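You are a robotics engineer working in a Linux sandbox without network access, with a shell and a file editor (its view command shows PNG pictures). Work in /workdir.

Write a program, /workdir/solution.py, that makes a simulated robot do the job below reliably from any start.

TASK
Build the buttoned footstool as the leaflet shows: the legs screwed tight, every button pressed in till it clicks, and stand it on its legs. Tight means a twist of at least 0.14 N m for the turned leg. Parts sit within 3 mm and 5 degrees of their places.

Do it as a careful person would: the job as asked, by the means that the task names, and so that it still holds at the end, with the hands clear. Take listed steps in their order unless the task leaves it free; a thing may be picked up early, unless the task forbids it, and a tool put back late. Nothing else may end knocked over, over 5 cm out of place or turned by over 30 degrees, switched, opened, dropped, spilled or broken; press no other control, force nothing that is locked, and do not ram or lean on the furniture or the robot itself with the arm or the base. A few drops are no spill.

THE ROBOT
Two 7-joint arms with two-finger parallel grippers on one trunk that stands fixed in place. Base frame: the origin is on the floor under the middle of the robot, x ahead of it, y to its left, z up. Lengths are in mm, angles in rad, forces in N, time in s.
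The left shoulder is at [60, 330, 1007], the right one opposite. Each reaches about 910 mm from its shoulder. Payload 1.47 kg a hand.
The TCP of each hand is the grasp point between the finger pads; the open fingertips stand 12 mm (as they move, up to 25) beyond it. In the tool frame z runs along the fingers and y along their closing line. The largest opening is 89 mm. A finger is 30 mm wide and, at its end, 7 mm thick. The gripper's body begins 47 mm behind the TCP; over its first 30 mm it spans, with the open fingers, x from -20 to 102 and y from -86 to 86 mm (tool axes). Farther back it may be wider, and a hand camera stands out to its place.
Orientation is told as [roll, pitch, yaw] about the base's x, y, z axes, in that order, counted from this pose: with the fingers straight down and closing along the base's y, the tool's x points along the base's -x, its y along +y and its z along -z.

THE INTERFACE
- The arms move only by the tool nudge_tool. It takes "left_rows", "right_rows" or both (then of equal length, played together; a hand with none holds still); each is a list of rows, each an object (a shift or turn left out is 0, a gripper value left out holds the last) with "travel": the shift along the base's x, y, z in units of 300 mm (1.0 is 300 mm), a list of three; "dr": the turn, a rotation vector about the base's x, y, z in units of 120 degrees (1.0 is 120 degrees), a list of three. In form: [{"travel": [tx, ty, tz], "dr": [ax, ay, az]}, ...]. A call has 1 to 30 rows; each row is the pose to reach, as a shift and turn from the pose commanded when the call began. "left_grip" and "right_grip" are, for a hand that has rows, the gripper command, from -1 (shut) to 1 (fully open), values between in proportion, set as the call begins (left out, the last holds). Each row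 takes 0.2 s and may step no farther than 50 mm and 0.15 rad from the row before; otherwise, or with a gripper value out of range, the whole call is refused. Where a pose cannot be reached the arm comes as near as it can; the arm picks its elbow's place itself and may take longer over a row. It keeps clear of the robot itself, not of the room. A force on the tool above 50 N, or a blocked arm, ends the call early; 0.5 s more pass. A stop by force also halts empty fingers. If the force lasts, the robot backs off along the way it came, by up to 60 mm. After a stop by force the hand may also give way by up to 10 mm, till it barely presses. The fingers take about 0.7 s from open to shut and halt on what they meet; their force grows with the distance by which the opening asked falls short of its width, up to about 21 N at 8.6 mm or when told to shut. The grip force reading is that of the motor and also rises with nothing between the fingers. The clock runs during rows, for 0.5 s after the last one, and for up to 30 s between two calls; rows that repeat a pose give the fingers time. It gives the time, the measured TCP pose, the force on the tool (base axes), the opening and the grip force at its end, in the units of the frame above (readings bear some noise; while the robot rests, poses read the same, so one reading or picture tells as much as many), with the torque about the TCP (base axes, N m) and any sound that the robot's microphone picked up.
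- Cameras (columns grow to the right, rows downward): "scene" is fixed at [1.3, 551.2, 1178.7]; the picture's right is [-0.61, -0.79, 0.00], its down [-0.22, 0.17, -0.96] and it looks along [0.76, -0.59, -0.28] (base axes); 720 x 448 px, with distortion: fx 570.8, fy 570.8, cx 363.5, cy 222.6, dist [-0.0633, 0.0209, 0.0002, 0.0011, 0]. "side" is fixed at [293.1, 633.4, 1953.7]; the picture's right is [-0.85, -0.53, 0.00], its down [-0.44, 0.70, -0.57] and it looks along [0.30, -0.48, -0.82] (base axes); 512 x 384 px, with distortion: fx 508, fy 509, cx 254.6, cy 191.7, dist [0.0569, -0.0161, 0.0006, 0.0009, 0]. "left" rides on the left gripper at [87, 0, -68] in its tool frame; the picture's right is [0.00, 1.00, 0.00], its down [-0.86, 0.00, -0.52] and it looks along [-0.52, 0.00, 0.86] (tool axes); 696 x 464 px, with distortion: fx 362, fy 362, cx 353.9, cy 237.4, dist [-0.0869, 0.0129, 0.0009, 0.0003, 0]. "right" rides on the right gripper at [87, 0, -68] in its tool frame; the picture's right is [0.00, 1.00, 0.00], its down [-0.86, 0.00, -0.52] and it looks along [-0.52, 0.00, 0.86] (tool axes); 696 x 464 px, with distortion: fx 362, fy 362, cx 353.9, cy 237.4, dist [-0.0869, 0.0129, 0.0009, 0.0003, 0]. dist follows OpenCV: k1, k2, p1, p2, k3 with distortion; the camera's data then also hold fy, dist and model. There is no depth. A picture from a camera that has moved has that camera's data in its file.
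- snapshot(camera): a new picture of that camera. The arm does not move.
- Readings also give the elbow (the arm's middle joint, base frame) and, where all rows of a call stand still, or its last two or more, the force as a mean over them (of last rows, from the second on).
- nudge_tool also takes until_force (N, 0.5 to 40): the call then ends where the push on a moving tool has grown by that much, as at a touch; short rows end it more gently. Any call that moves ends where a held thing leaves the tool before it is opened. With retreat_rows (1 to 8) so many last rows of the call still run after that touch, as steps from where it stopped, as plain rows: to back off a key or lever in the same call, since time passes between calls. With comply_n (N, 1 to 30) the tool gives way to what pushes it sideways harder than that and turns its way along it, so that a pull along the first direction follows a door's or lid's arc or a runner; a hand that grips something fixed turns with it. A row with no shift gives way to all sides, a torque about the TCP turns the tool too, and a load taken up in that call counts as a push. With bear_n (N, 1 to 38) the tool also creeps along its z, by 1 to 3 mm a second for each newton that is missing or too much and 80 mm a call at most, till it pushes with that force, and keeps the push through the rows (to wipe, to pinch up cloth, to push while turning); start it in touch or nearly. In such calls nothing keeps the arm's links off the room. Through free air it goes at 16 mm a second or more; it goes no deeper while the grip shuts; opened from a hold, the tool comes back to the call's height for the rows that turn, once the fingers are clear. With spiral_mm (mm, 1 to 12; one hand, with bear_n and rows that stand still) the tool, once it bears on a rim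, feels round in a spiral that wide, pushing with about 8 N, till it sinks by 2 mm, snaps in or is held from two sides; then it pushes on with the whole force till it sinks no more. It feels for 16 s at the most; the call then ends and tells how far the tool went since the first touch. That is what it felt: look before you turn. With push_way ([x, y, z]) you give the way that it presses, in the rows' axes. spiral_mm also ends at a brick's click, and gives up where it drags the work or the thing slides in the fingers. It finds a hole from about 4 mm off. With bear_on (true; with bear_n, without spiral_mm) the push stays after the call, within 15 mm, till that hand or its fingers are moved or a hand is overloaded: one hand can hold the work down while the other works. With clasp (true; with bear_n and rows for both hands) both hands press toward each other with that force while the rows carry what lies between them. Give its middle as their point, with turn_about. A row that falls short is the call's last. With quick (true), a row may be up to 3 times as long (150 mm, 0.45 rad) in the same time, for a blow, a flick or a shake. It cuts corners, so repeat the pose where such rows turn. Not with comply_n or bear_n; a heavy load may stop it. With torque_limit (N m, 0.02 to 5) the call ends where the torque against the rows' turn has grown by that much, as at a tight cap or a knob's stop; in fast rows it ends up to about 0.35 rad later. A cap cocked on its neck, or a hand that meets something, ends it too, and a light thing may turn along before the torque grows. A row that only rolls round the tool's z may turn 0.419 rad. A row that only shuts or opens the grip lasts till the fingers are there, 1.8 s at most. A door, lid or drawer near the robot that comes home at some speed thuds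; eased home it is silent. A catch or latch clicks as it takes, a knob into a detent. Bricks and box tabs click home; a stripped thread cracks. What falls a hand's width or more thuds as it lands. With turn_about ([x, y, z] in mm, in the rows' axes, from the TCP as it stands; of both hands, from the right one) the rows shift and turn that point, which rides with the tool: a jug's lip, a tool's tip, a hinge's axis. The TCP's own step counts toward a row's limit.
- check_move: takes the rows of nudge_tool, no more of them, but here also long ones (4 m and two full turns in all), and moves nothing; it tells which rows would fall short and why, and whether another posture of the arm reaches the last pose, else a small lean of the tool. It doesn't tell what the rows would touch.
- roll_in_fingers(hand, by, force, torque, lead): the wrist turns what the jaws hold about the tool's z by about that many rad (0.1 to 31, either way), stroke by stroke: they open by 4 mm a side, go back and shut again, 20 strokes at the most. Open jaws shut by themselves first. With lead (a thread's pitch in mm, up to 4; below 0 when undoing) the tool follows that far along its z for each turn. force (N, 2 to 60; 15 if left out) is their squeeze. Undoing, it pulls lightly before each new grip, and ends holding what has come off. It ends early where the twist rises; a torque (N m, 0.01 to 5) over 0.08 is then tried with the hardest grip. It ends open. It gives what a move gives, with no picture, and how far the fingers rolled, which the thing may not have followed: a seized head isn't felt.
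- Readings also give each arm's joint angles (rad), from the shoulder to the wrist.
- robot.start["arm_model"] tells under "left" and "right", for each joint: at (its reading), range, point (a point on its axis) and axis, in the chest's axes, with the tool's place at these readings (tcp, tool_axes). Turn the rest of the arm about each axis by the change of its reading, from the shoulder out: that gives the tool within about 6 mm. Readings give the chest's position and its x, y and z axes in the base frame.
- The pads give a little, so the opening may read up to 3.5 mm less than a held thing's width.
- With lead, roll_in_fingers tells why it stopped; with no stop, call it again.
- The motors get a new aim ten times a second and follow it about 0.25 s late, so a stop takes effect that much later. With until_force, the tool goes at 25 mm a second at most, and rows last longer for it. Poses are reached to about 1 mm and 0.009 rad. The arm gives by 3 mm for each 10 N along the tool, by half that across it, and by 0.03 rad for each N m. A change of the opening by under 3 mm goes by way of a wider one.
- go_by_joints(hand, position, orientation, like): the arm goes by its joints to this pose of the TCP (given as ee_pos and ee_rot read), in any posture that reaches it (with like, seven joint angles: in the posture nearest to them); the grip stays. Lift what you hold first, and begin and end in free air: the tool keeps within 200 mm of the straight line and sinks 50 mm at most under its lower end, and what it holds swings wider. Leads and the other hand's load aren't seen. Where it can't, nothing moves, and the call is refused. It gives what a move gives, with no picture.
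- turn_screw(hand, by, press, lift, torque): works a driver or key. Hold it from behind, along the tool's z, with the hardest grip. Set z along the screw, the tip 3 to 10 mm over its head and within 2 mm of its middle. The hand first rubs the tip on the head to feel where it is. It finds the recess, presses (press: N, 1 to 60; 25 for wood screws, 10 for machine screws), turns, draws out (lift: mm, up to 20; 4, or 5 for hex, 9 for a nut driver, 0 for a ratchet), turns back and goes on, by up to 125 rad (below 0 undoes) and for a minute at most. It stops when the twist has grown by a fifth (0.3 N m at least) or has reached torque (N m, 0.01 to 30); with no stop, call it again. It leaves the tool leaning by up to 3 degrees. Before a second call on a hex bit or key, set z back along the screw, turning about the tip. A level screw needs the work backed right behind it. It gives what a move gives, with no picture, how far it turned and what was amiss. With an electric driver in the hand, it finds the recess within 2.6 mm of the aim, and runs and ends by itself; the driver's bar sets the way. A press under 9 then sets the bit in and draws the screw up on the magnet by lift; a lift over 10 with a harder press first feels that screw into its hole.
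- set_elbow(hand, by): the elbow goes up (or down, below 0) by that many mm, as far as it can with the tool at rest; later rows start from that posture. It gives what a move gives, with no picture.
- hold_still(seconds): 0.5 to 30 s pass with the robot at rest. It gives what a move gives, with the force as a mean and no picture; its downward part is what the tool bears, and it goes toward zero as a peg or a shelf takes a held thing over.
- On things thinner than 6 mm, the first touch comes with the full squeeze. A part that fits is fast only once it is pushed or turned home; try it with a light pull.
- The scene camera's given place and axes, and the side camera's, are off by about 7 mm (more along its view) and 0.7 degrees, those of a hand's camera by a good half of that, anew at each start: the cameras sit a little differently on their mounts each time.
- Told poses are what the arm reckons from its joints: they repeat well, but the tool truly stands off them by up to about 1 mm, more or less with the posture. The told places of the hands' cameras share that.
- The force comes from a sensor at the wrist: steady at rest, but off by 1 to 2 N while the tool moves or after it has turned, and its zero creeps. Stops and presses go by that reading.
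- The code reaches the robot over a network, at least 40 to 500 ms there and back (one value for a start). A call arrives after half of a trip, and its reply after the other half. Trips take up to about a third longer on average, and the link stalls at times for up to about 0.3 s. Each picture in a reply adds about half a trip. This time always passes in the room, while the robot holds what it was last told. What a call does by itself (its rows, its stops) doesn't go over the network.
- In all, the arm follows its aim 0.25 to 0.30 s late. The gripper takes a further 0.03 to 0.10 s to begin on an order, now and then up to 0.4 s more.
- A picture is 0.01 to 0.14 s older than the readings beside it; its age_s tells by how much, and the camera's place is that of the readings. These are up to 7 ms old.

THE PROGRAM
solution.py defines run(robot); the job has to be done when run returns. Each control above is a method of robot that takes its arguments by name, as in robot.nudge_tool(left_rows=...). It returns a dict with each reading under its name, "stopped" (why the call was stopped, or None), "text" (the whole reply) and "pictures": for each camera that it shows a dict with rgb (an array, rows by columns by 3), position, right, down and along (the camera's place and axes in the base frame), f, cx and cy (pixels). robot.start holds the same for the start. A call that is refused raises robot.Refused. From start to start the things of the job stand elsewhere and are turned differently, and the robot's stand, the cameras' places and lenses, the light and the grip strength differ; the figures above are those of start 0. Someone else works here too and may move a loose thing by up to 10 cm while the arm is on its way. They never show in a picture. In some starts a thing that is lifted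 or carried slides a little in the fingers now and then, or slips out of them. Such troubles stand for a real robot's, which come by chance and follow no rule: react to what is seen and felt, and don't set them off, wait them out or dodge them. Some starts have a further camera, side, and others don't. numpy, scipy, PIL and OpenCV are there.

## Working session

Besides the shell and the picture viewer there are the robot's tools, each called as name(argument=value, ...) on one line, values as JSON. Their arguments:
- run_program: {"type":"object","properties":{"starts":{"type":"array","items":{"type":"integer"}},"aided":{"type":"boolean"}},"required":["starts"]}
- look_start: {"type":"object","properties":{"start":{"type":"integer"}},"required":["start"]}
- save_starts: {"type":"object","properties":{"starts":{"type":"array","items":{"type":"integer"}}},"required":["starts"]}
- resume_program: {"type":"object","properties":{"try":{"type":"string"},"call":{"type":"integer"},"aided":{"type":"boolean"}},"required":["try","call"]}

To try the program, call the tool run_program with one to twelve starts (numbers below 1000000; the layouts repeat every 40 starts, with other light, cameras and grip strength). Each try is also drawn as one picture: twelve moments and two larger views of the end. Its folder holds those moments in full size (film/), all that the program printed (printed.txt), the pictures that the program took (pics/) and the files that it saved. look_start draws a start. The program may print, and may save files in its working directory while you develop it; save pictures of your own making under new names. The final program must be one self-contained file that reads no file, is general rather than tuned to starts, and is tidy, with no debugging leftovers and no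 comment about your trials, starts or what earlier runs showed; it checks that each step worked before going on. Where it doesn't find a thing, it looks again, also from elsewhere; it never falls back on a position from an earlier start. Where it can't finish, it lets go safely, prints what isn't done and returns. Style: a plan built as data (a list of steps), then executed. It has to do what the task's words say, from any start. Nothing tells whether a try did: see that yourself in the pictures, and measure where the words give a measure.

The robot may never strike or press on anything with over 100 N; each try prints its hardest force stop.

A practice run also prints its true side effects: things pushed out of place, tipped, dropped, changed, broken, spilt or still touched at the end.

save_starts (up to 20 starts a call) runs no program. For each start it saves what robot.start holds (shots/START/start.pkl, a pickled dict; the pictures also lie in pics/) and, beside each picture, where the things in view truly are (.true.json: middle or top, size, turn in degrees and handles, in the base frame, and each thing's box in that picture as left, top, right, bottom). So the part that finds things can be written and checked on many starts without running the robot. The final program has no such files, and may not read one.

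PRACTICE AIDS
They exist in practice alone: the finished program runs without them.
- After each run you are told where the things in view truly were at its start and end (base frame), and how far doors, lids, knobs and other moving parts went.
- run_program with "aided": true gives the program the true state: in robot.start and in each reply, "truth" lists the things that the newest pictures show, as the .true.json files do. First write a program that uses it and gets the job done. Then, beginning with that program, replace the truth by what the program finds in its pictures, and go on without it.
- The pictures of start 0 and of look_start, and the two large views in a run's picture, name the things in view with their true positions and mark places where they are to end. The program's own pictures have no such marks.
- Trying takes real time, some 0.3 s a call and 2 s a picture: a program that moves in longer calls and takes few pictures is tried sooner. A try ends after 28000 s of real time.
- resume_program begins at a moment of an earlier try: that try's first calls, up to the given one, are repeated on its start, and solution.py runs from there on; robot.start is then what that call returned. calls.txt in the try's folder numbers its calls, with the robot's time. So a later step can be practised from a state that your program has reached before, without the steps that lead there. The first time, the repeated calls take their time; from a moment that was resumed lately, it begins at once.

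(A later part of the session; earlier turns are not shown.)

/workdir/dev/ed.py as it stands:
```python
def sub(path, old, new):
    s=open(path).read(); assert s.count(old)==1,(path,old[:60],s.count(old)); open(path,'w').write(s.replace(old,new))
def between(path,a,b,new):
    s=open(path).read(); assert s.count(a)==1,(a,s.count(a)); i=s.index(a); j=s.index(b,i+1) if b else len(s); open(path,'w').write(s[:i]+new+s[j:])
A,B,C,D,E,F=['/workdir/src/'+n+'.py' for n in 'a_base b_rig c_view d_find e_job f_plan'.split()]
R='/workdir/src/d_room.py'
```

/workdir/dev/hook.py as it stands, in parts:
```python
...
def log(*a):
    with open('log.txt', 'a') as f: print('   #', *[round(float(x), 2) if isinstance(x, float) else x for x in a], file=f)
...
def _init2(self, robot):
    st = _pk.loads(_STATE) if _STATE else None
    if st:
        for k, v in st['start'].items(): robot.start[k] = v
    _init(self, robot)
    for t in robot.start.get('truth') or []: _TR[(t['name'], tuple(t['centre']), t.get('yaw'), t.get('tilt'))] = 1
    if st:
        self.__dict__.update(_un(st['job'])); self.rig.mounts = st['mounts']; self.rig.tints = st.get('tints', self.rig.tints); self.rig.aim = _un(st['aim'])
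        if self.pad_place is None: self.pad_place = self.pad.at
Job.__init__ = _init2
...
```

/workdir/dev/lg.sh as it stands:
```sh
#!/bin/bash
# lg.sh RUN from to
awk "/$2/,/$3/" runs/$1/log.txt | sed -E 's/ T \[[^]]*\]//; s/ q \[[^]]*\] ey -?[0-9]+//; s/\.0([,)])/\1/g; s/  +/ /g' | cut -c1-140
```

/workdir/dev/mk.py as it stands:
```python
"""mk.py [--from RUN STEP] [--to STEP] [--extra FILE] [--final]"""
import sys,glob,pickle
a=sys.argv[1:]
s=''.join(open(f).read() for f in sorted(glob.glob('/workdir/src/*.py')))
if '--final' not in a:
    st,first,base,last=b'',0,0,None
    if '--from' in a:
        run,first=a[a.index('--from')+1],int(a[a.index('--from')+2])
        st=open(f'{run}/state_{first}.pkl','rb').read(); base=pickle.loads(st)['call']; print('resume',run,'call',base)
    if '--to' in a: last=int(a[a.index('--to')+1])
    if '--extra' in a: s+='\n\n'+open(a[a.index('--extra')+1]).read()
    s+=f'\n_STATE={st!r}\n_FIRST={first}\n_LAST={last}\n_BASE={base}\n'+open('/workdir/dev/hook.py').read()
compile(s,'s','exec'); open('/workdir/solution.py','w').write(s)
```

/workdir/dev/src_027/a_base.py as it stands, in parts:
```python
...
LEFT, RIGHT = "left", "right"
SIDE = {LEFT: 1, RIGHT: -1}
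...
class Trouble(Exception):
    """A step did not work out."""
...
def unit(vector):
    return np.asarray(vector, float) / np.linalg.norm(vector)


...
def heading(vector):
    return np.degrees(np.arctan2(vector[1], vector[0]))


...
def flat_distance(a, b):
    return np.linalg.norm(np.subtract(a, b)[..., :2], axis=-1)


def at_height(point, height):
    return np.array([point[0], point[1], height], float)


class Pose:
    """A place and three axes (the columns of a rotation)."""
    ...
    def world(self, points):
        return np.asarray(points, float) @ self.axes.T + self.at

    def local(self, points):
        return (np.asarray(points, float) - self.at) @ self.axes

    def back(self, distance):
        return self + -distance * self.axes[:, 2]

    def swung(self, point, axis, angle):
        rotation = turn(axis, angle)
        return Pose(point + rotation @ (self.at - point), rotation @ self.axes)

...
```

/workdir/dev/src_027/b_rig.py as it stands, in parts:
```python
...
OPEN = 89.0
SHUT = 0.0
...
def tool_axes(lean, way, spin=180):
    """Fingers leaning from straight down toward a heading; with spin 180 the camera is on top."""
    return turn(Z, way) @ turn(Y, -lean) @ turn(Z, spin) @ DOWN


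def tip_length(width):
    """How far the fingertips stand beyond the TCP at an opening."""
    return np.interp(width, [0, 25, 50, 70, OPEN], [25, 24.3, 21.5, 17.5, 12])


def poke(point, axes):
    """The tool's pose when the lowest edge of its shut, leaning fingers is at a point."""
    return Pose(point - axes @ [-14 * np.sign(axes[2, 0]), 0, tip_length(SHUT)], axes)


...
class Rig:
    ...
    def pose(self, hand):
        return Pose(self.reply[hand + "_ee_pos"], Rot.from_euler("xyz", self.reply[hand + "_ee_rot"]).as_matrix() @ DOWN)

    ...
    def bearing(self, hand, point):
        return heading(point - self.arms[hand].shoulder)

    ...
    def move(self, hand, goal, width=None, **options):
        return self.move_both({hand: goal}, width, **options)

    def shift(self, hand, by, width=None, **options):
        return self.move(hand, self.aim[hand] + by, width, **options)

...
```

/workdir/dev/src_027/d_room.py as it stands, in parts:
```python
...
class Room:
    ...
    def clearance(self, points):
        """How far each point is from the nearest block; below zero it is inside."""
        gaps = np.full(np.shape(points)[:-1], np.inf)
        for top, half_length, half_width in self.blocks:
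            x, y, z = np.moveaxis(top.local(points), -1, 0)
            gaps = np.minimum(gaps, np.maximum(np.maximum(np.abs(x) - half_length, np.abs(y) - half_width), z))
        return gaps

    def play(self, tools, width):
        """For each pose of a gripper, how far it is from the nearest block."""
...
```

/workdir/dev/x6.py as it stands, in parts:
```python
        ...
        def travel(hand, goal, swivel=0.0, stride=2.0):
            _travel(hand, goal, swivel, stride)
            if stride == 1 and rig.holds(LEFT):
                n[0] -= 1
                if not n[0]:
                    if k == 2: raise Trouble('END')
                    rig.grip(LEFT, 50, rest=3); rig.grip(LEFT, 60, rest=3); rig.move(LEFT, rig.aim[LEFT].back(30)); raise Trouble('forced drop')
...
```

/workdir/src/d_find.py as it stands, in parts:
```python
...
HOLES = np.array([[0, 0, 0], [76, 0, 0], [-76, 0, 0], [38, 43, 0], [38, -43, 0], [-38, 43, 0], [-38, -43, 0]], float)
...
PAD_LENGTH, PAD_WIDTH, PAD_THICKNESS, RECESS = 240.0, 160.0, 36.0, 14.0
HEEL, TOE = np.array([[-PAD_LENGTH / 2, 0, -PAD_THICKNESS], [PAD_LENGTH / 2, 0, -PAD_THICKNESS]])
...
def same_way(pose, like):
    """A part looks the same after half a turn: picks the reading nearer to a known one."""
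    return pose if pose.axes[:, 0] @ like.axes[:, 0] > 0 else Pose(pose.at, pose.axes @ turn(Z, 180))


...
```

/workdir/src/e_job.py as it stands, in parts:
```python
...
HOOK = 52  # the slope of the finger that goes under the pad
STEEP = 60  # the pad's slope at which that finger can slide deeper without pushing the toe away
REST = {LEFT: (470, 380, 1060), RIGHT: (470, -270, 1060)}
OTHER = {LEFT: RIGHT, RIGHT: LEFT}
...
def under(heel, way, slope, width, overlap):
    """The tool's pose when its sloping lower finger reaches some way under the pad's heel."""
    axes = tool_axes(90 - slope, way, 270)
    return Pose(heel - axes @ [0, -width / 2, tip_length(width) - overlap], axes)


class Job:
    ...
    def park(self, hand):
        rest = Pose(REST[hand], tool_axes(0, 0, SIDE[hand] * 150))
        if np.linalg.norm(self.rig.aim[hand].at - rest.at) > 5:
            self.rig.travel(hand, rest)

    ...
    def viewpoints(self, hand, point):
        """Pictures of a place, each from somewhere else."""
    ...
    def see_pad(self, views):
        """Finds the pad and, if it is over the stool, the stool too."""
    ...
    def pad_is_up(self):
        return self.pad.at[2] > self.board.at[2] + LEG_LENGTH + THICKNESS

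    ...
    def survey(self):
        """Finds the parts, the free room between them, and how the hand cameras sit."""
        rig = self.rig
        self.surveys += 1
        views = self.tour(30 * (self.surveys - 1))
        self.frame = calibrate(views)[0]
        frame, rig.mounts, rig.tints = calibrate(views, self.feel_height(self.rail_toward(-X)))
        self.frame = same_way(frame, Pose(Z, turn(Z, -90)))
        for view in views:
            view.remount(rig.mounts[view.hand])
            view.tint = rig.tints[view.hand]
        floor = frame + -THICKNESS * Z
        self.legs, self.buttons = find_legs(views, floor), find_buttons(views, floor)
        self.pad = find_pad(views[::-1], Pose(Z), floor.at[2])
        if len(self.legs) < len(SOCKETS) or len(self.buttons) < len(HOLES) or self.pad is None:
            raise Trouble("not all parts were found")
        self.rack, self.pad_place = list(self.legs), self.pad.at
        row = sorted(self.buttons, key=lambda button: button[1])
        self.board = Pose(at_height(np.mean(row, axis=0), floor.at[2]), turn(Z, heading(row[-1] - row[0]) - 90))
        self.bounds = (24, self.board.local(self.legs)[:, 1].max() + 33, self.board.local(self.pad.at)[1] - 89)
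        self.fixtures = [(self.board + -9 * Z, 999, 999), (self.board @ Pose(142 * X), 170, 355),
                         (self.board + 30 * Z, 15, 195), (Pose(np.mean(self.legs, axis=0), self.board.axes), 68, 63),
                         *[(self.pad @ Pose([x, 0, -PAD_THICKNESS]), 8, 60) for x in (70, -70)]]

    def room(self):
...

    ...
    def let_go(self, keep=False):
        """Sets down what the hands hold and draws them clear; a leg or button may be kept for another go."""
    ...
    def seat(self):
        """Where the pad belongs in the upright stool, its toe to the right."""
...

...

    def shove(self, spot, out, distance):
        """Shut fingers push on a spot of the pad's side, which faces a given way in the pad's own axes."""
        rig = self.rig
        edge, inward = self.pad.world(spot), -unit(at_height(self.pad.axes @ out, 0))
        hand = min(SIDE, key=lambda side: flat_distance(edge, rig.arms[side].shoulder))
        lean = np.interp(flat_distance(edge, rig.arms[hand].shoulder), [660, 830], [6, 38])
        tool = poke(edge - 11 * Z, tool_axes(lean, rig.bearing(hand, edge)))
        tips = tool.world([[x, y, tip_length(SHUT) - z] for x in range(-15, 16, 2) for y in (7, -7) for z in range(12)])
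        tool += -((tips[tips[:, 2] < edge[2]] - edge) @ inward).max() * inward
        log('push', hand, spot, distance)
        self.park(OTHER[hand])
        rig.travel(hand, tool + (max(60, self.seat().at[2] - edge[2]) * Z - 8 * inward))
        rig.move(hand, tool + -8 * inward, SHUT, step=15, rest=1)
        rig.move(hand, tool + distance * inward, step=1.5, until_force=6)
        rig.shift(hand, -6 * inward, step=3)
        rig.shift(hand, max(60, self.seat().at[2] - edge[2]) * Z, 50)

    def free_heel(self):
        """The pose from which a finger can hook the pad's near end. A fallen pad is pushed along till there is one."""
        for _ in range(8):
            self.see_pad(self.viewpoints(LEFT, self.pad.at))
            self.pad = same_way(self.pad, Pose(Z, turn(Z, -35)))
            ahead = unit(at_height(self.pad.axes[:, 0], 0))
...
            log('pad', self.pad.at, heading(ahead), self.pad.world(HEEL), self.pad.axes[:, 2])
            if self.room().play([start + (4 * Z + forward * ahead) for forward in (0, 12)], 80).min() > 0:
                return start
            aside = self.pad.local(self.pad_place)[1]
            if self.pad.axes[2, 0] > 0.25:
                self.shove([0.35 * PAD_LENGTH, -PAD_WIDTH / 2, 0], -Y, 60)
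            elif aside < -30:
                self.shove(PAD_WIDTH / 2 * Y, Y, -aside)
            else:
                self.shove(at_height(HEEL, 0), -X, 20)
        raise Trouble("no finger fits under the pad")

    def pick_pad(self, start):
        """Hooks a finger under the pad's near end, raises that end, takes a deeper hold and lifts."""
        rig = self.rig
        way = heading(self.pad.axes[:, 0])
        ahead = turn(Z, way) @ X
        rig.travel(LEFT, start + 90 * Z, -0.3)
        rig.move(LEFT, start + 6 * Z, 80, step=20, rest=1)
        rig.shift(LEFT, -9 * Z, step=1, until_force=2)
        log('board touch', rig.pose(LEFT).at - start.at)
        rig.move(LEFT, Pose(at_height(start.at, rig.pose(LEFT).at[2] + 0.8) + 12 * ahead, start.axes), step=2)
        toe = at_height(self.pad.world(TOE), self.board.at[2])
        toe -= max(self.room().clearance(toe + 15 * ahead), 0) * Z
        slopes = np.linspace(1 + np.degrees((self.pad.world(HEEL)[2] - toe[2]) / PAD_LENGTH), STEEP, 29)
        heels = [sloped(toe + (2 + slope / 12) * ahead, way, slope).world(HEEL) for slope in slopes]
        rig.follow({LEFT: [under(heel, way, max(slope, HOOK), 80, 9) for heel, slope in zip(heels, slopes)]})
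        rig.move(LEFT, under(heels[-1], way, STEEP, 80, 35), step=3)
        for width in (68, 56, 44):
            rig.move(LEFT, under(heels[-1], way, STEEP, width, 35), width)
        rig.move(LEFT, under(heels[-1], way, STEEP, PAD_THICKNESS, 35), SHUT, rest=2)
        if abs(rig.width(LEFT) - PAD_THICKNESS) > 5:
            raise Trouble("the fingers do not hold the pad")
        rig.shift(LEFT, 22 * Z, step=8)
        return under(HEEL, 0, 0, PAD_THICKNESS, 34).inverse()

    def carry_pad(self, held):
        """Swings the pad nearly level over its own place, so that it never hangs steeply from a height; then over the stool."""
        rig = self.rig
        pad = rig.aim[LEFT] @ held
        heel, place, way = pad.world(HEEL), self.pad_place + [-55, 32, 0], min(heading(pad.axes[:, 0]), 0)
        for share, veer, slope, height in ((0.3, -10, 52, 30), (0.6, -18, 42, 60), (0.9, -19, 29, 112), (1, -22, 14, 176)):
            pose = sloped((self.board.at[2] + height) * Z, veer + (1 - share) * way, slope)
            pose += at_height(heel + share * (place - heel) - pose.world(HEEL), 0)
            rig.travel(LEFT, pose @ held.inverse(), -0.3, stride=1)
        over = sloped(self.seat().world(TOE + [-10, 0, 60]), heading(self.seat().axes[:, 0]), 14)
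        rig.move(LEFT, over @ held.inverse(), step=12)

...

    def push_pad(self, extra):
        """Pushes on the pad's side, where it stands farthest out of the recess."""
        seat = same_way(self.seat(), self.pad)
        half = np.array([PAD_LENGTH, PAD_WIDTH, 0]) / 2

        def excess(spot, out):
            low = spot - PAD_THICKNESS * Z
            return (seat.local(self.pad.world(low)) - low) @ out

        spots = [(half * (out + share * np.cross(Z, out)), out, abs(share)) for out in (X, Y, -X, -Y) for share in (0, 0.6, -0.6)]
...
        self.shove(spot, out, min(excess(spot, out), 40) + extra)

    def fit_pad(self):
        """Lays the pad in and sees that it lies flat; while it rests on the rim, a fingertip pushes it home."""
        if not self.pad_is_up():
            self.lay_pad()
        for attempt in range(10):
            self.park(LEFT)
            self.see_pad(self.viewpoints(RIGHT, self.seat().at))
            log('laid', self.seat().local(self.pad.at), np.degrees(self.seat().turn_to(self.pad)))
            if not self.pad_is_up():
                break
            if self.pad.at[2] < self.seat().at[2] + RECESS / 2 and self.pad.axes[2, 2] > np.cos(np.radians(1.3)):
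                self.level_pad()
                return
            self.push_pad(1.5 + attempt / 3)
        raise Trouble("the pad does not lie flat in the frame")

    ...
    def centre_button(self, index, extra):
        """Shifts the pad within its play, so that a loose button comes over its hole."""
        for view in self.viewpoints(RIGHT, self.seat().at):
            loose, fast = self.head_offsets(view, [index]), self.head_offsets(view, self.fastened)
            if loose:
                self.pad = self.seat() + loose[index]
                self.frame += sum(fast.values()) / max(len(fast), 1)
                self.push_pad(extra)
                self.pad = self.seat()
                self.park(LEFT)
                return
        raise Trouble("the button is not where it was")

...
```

```bash
cd /workdir && cp -r src dev/src_031 && python3 - <<'EOF'
import sys; sys.path.insert(0,'dev')
from ed import *
between(E,"    def free_heel(self):","    def pick_pad",'''    def drag_pad(self):
        """Two fingertips press on the fallen pad, behind its middle so that it rides onto the battens, and slide it back."""
        rig = self.rig
        spot = self.pad.world(-35 * unit(at_height(self.pad.local(self.pad_place.at), 0)))
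        lean = np.interp(flat_distance(spot, rig.arms[LEFT].shoulder), [660, 830], [6, 38])
        touch = poke(spot, tool_axes(lean, rig.bearing(LEFT, spot))).back(tip_length(OPEN) - tip_length(SHUT))
        goal = touch.swung(self.pad.at, Z, heading(self.pad_place.axes[:, 0]) - heading(self.pad.axes[:, 0]))
        log('drag pad', spot)
        self.park(RIGHT)
        rig.travel(LEFT, touch.back(40) + 100 * Z)
        rig.move(LEFT, touch + 30 * Z, OPEN)
        if rig.shift(LEFT, -60 * Z, step=2, until_force=3):
            rig.move(LEFT, goal + at_height(self.pad_place.at - self.pad.at, rig.aim[LEFT].at[2] - goal.at[2]),
                     step=2.5, bear_n=6, push_way=[0, 0, -1])
        rig.shift(LEFT, [-25, 0, 120], step=20)

    def free_heel(self):
        """The pose from which a finger can hook the pad's near end. A fallen pad is first brought back to its place."""
        for drags in range(6):
            self.see_pad(self.viewpoints(LEFT, self.pad.at))
            self.pad = same_way(self.pad, self.pad_place)
            ahead = unit(at_height(self.pad.axes[:, 0], 0))
            start = under(self.pad.world(HEEL) - 10 * ahead, heading(ahead), HOOK, 80, 9)
            log('pad', self.pad.at, heading(ahead), self.pad.world(HEEL), self.pad.axes[:, 2])
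            astray = flat_distance(self.pad.world(HOLES), self.pad_place.world(HOLES - 8 * X)).max()
            if astray < 18 + 12 * drags and self.room().play([start + (4 * Z + on * ahead) for on in (0, 12)], 80).min() > 0:
                return start
            self.drag_pad()
        raise Trouble("no finger fits under the pad")

''')
sub(E,"list(self.legs), self.pad.at\n","list(self.legs), same_way(self.pad, Pose(Z))\n")
sub(E,"self.pad_place + [-55, 32, 0]","self.pad_place.world([-55, 32, 0])")
sub(E,"        toe -= max(self.room().clearance(toe + 15 * ahead), 0) * Z\n","")
sub('dev/hook.py',"if self.pad_place is None: self.pad_place = self.pad.at","if not isinstance(self.pad_place, Pose): self.pad_place = same_way(self.pad, Pose(Z))")
EOF
cat > dev/x7.py <<'EOF'
def _raise(job):
    rig = job.rig; rig.aim = {h: rig.pose(h) for h in SIDE}
    job.filled = [0, 1, 2, 3]; job.let_go()
    try: job.pick_pad(job.free_heel())
    except Trouble as e: print(e)
PLAN = [PLAN[0], ('drop', _raise, ())]
EOF
python3 dev/mk.py --extra dev/x7.py --from runs/029_start42 1
```

```text
resume runs/029_start42 call 29
```

resume_program(try="029_start42", call=77, aided=true)

```text
start 42: the program ran to its end; ended at 229 s after 36 calls; force stops 0; side effects: none; picture: runs/032_start42/film.png
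truly, at the start (base frame, mm): footstool frame middle [723.0, -15.0, 789.0], turned -89.0 degrees; stool pad middle [729.0, 245.0, 799.0], turned 1.0 degrees; turned leg middle [648.0, -302.0, 824.0], turned -89.0 degrees; turned leg middle [647.0, -227.0, 824.0], turned -89.0 degrees; turned leg middle [733.0, -300.0, 824.0], turned -89.0 degrees; turned leg middle [732.0, -225.0, 824.0], turned -89.0 degrees; covered button middle [559.0, 149.0, 794.0], turned -89.0 degrees; covered button middle [560.0, 93.0, 794.0], turned -89.0 degrees; covered button middle [561.0, 37.0, 794.0], turned -89.0 degrees; covered button middle [561.0, -19.0, 794.0], turned -89.0 degrees; covered button middle [562.0, -75.0, 794.0], turned -89.0 degrees; covered button middle [563.0, -131.0, 794.0], turned -89.0 degrees; covered button middle [564.0, -187.0, 794.0], turned -89.0 degrees; grey job board middle [703.0, -16.0, 779.0], turned -89.0 degrees
truly, at the end (base frame, mm): footstool frame middle [723.0, -16.0, 789.0], turned -89.0 degrees; stool pad middle [739.0, 246.0, 799.0], turned -17.0 degrees; turned leg middle [648.0, -302.0, 824.0], turned -89.0 degrees; turned leg middle [647.0, -227.0, 824.0], turned -89.0 degrees; turned leg middle [733.0, -300.0, 824.0], turned -89.0 degrees; turned leg middle [732.0, -225.0, 824.0], turned -89.0 degrees; covered button middle [559.0, 149.0, 794.0], turned -89.0 degrees; covered button middle [560.0, 93.0, 794.0], turned -89.0 degrees; covered button middle [561.0, 37.0, 794.0], turned -89.0 degrees; covered button middle [562.0, -19.0, 794.0], turned -89.0 degrees; covered button middle [563.0, -75.0, 794.0], turned -89.0 degrees; covered button middle [563.0, -131.0, 794.0], turned -89.0 degrees; covered button middle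 [565.0, -187.0, 794.0], turned -89.0 degrees; grey job board middle [703.0, -16.0, 779.0], turned -89.0 degrees; leaflet middle [1015.0, -47.0, 893.0], turned -96.0 degrees
the fingers do not hold the pad
The footstool is built and stands on its legs.
```

```bash
cd /workdir && dev/lg.sh 032_start42 STEP xxx | head -40
```

```text
 # === STEP 1 drop call 29 t 141.0 cpu 0
30 go_by L t 143.7 [671.7, 251.8, 985.9] F [0.8, -0.2, -0.6] w 73.7 g 0.0
31 snap left
32 go_by L t 146.7 [627.3, 221.8, 1024.9] F [0.7, -0.4, -0.7] w 73.7 g 0.0
33 snap left
 # pad [677.35 311.25 817.59] -24.62 [568.61 354.2 772.57] [0. 0.19 0.98]
 # drag pad [655.83 338.34 812.33]
34 go_by L t 148.9 [664.9, 339.4, 965.8] F [0.9, 0, -0.7] w 73.7 g 0.1
35 nudge L t 151.1 [669.1, 338.9, 856.3] F [1, -0.3, -0.8] w 88.3 g 0.1
36 nudge L t 154.8 [668.9, 337.8, 832.4] F [0.4, -0.3, 0.7] w 88.3 g 0.5
 ! stopped in row 15 (left hand): touch
37 nudge L t 161.5 [704.5, 276.5, 829.4] F [-2.1, 3.3, 5.5] w 89.1 g 2.0
38 nudge L t 163.0 [708, 265.6, 829.4] F [-2.9, 3.8, 6.6] w 89.1 g 2.4
39 nudge L t 165.2 [682.5, 263.8, 945.8] F [0.2, 0.2, -0.6] w 88.3 g 0.2
40 go_by L t 167.7 [621, 312.3, 986.4] F [-0.3, -0.2, 0.1] w 88.3 g 0.1
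41 snap left
 TRUE footstool frame (723, -16, 789) -89.0 180 [769, 809.0]
 TRUE stool pad (686, 298, 799) -24.0 0 [781, 817.0]
 # pad [684.86 297.98 816.39] -23.68 [574.96 346.47 780.79] [ 0. -0.01 1. ]
 # drag pad [662.81 325.17 816.61]
42 go_by L t 170.8 [670.5, 325.4, 969.9] F [-0.3, -0.1, -0.1] w 88.3 g 0.1
43 nudge L t 172.2 [675.2, 325.4, 860.0] F [-0.5, -0.3, -0.5] w 88.3 g 0.0
44 nudge L t 176.4 [675.7, 325.2, 830.0] F [0.5, 0.2, 0.8] w 88.3 g 0.2
 ! stopped in row 17 (left hand): touch
45 nudge L t 182.7 [707.8, 266.6, 829.1] F [-3.1, 3.5, 6.6] w 89.6 g 2.5
46 nudge L t 184.9 [683.1, 265.2, 946.3] F [0.2, 0.1, -0.5] w 88.3 g 0.1
47 go_by L t 187.4 [628.6, 300.7, 985.1] F [0.3, 0, 0.2] w 88.3 g 0.1
48 snap left
 TRUE stool pad (697, 258, 799) -19.0 0 [781, 817.0]
 TRUE covered button (563, -75, 794) -89.0 2 [768, 819.0]
 # pad [696.31 258.17 816.16] -18.83 [582.48 297.04 781.13] [ 0.01 -0. 1. ]
 # drag pad [664.16 272. 816.45]
49 go_by L t 190.4 [672.9, 271.5, 969.8] F [0.6, 0.1, 0.0] w 88.3 g 0.0
50 nudge L t 192.6 [676.8, 270.6, 860.8] F [1.1, -0.4, 0.2] w 88.3 g 0.1
51 nudge L t 196.8 [677.5, 270.6, 829.8] F [-1, 0.3, 0.8] w 88.3 g 0.1
 ! stopped in row 18 (left hand): touch
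52 nudge L t 200.6 [704.9, 250.7, 829.3] F [-4.5, 2.6, 6.0] w 89.1 g 2.3
53 nudge L t 202.8 [680.3, 249.6, 947.2] F [-0.6, 0.2, -0.3] w 88.3 g 0.1
54 go_by L t 204.5 [639.2, 263.9, 985.6] F [-0.6, -0.5, 0.0] w 88.3 g 0.0
55 snap left
```

```bash
cd /workdir && python3 - <<'EOF'
import sys; sys.path.insert(0,'dev')
from ed import *
s=open(E).read()
i=s.index("    def push_pad(self, extra):"); j=s.index("    def fit_pad")
open(E,'w').write(s[:i]+s[j:])
between(E,"    def shove(self","    def pick_pad",'''    def push_pad(self, goal, extra):
        """Shut fingers push on the pad's side, where it stands farthest out of a place, or highest."""
        rig = self.rig
        goal = same_way(goal, self.pad)
        half = np.array([PAD_LENGTH, PAD_WIDTH, 0]) / 2

        def excess(spot, out):
            low = spot - PAD_THICKNESS * Z
            return (goal.local(self.pad.world(low)) - low) @ out

        spots = [(half * (out + share * np.cross(Z, out)), out, abs(share)) for out in (X, Y, -X, -Y) for share in (0, 0.6, -0.6)]
        spot, out, _ = max(spots, key=lambda one: excess(*one[:2]) + 0.2 * self.pad.world(half * one[1])[2] - 2.5 * one[2])
        edge, inward = self.pad.world(spot), -unit(at_height(self.pad.axes @ out, 0))
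        hand = min(SIDE, key=lambda side: flat_distance(edge, rig.arms[side].shoulder))
        lean = np.interp(flat_distance(edge, rig.arms[hand].shoulder), [660, 830, 865], [6, 38, 50])
        tool = poke(edge - 11 * Z, tool_axes(lean, rig.bearing(hand, edge)))
        tips = tool.world([[x, y, tip_length(SHUT) - z] for x in range(-15, 16, 2) for y in (7, -7) for z in range(18)])
        tool += -((tips[tips[:, 2] < edge[2]] - edge) @ inward).max() * inward
        rise = 60 if self.pad_is_up() else 150
        log('push', hand, spot, excess(spot, out))
        self.park(OTHER[hand])
        rig.travel(hand, (tool + (rise * Z - 8 * inward)).back(rise / 4))
        rig.move(hand, tool + (25 * Z - 8 * inward), SHUT, step=25, rest=1)
        rig.move(hand, tool + -8 * inward, step=12)
        rig.move(hand, tool + (min(excess(spot, out), 40) + extra) * inward, step=1.5, until_force=6)
        rig.shift(hand, -6 * inward, step=3)
        rig.shift(hand, 25 * Z)
        rig.move(hand, (rig.aim[hand] + (rise - 25) * Z).back(rise / 4), 50)

    def free_heel(self):
        """The pose from which a finger can hook the pad's near end. A fallen pad is first pushed back toward its place."""
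        place = self.pad_place @ Pose(-10 * X)
        for pushes in range(10):
            self.see_pad(self.viewpoints(LEFT, self.pad.at))
            self.pad = same_way(self.pad, place)
            ahead = unit(at_height(self.pad.axes[:, 0], 0))
            start = under(self.pad.world(HEEL) - 10 * ahead, heading(ahead), HOOK, 80, 9)
            log('pad', self.pad.at, heading(ahead), self.pad.world(HEEL), self.pad.axes[:, 2])
            if (flat_distance(self.pad.world(HOLES), place.world(HOLES)).max() < 16 + pushes ** 2
                    and self.room().play([start + (4 * Z + on * ahead) for on in (0, 12)], 80).min() > 0):
                return start
            self.push_pad(place, 0)
        raise Trouble("no finger fits under the pad")

''')
sub(E,"self.push_pad(1.5 + attempt / 3)","self.push_pad(self.seat(), 1.5 + attempt / 3)")
sub(E,"self.push_pad(extra)","self.push_pad(self.seat(), extra)")
sub(E,"STEEP = 60  # the pad's slope at which that finger can slide deeper without pushing the toe away","STEEP = 56  # the pad's slope at which that finger can slide deeper")
EOF
python3 dev/mk.py --extra dev/x7.py --from runs/029_start42 1
```

```text
resume runs/029_start42 call 29
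```

resume_program(try="029_start42", call=77, aided=true)

```text
start 42: the program ran to its end; ended at 225 s after 43 calls; force stops 0; side effects: none; picture: runs/033_start42/film.png
truly, at the start (base frame, mm): footstool frame middle [723.0, -15.0, 789.0], turned -89.0 degrees; stool pad middle [729.0, 245.0, 799.0], turned 1.0 degrees; turned leg middle [648.0, -302.0, 824.0], turned -89.0 degrees; turned leg middle [647.0, -227.0, 824.0], turned -89.0 degrees; turned leg middle [733.0, -300.0, 824.0], turned -89.0 degrees; turned leg middle [732.0, -225.0, 824.0], turned -89.0 degrees; covered button middle [559.0, 149.0, 794.0], turned -89.0 degrees; covered button middle [560.0, 93.0, 794.0], turned -89.0 degrees; covered button middle [561.0, 37.0, 794.0], turned -89.0 degrees; covered button middle [561.0, -19.0, 794.0], turned -89.0 degrees; covered button middle [562.0, -75.0, 794.0], turned -89.0 degrees; covered button middle [563.0, -131.0, 794.0], turned -89.0 degrees; covered button middle [564.0, -187.0, 794.0], turned -89.0 degrees; grey job board middle [703.0, -16.0, 779.0], turned -89.0 degrees
truly, at the end (base frame, mm): footstool frame middle [723.0, -15.0, 789.0], turned -89.0 degrees; stool pad middle [746.0, 255.0, 799.0], turned 1.0 degrees; turned leg middle [648.0, -302.0, 824.0], turned -89.0 degrees; turned leg middle [647.0, -227.0, 824.0], turned -89.0 degrees; turned leg middle [733.0, -300.0, 824.0], turned -89.0 degrees; turned leg middle [731.0, -225.0, 824.0], turned -89.0 degrees; covered button middle [559.0, 149.0, 794.0], turned -89.0 degrees; covered button middle [560.0, 93.0, 794.0], turned -89.0 degrees; covered button middle [561.0, 37.0, 794.0], turned -89.0 degrees; covered button middle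 [562.0, -19.0, 794.0], turned -89.0 degrees; covered button middle [563.0, -75.0, 794.0], turned -89.0 degrees; covered button middle [563.0, -131.0, 794.0], turned -89.0 degrees; covered button middle [565.0, -187.0, 794.0], turned -89.0 degrees; grey job board middle [703.0, -16.0, 779.0], turned -89.0 degrees; leaflet middle [1015.0, -47.0, 893.0], turned -96.0 degrees
the fingers do not hold the pad
The footstool is built and stands on its legs.
```

```bash
cd /workdir && dev/lg.sh 033_start42 STEP xxx | grep -E '#|!|snap|TRUE stool' | head -40; python3 dev/mk.py --from runs/027_start44 12 --to 15
```

```text
 # === STEP 1 drop call 29 t 141.0 cpu 0
31 snap left
33 snap left
 # pad [677.41 311.27 817.09] -24.71 [568.76 354.39 772.04] [0. 0.19 0.98]
 # push left [-72. 80. 0.] 81.96
43 snap left
 TRUE stool pad (687, 277, 799) -6.0 0 [781, 817.0]
 # pad [686.38 277.3 816.22] -5.95 [566.97 289.94 780.48] [ 0. -0.01 1. ]
 # push left [-72. 80. 0.] 41.59
 ! stopped in row 24 (left hand): touch
52 snap left
 TRUE stool pad (695, 264, 799) 4.0 0 [781, 817.0]
 # pad [694.73 264.36 816.36] 4.2 [574.84 255.9 780.99] [ 0.01 -0.01 1. ]
 # push left [-120. 48. -0.] 25.8
61 snap left
 TRUE stool pad (717, 260, 799) -1.0 0 [781, 817.0]
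 # pad [716.93 259.61 816.16] -1.34 [596.78 262.66 780.78] [ 0. -0.01 1. ]
 ! stopped in row 9 (left hand): touch
 # board touch [ 0.55 0.16 -0.82]
resume runs/027_start44 call 289
```

```bash
cd /workdir && ls && wc -l src/*
```

```text
dev
my
pics
runs
shots
solution.py
src
start0
   98 src/a_base.py
  180 src/b_rig.py
  212 src/c_view.py
  261 src/d_find.py
   85 src/d_room.py
  812 src/e_job.py
   53 src/f_plan.py
 1701 total
```

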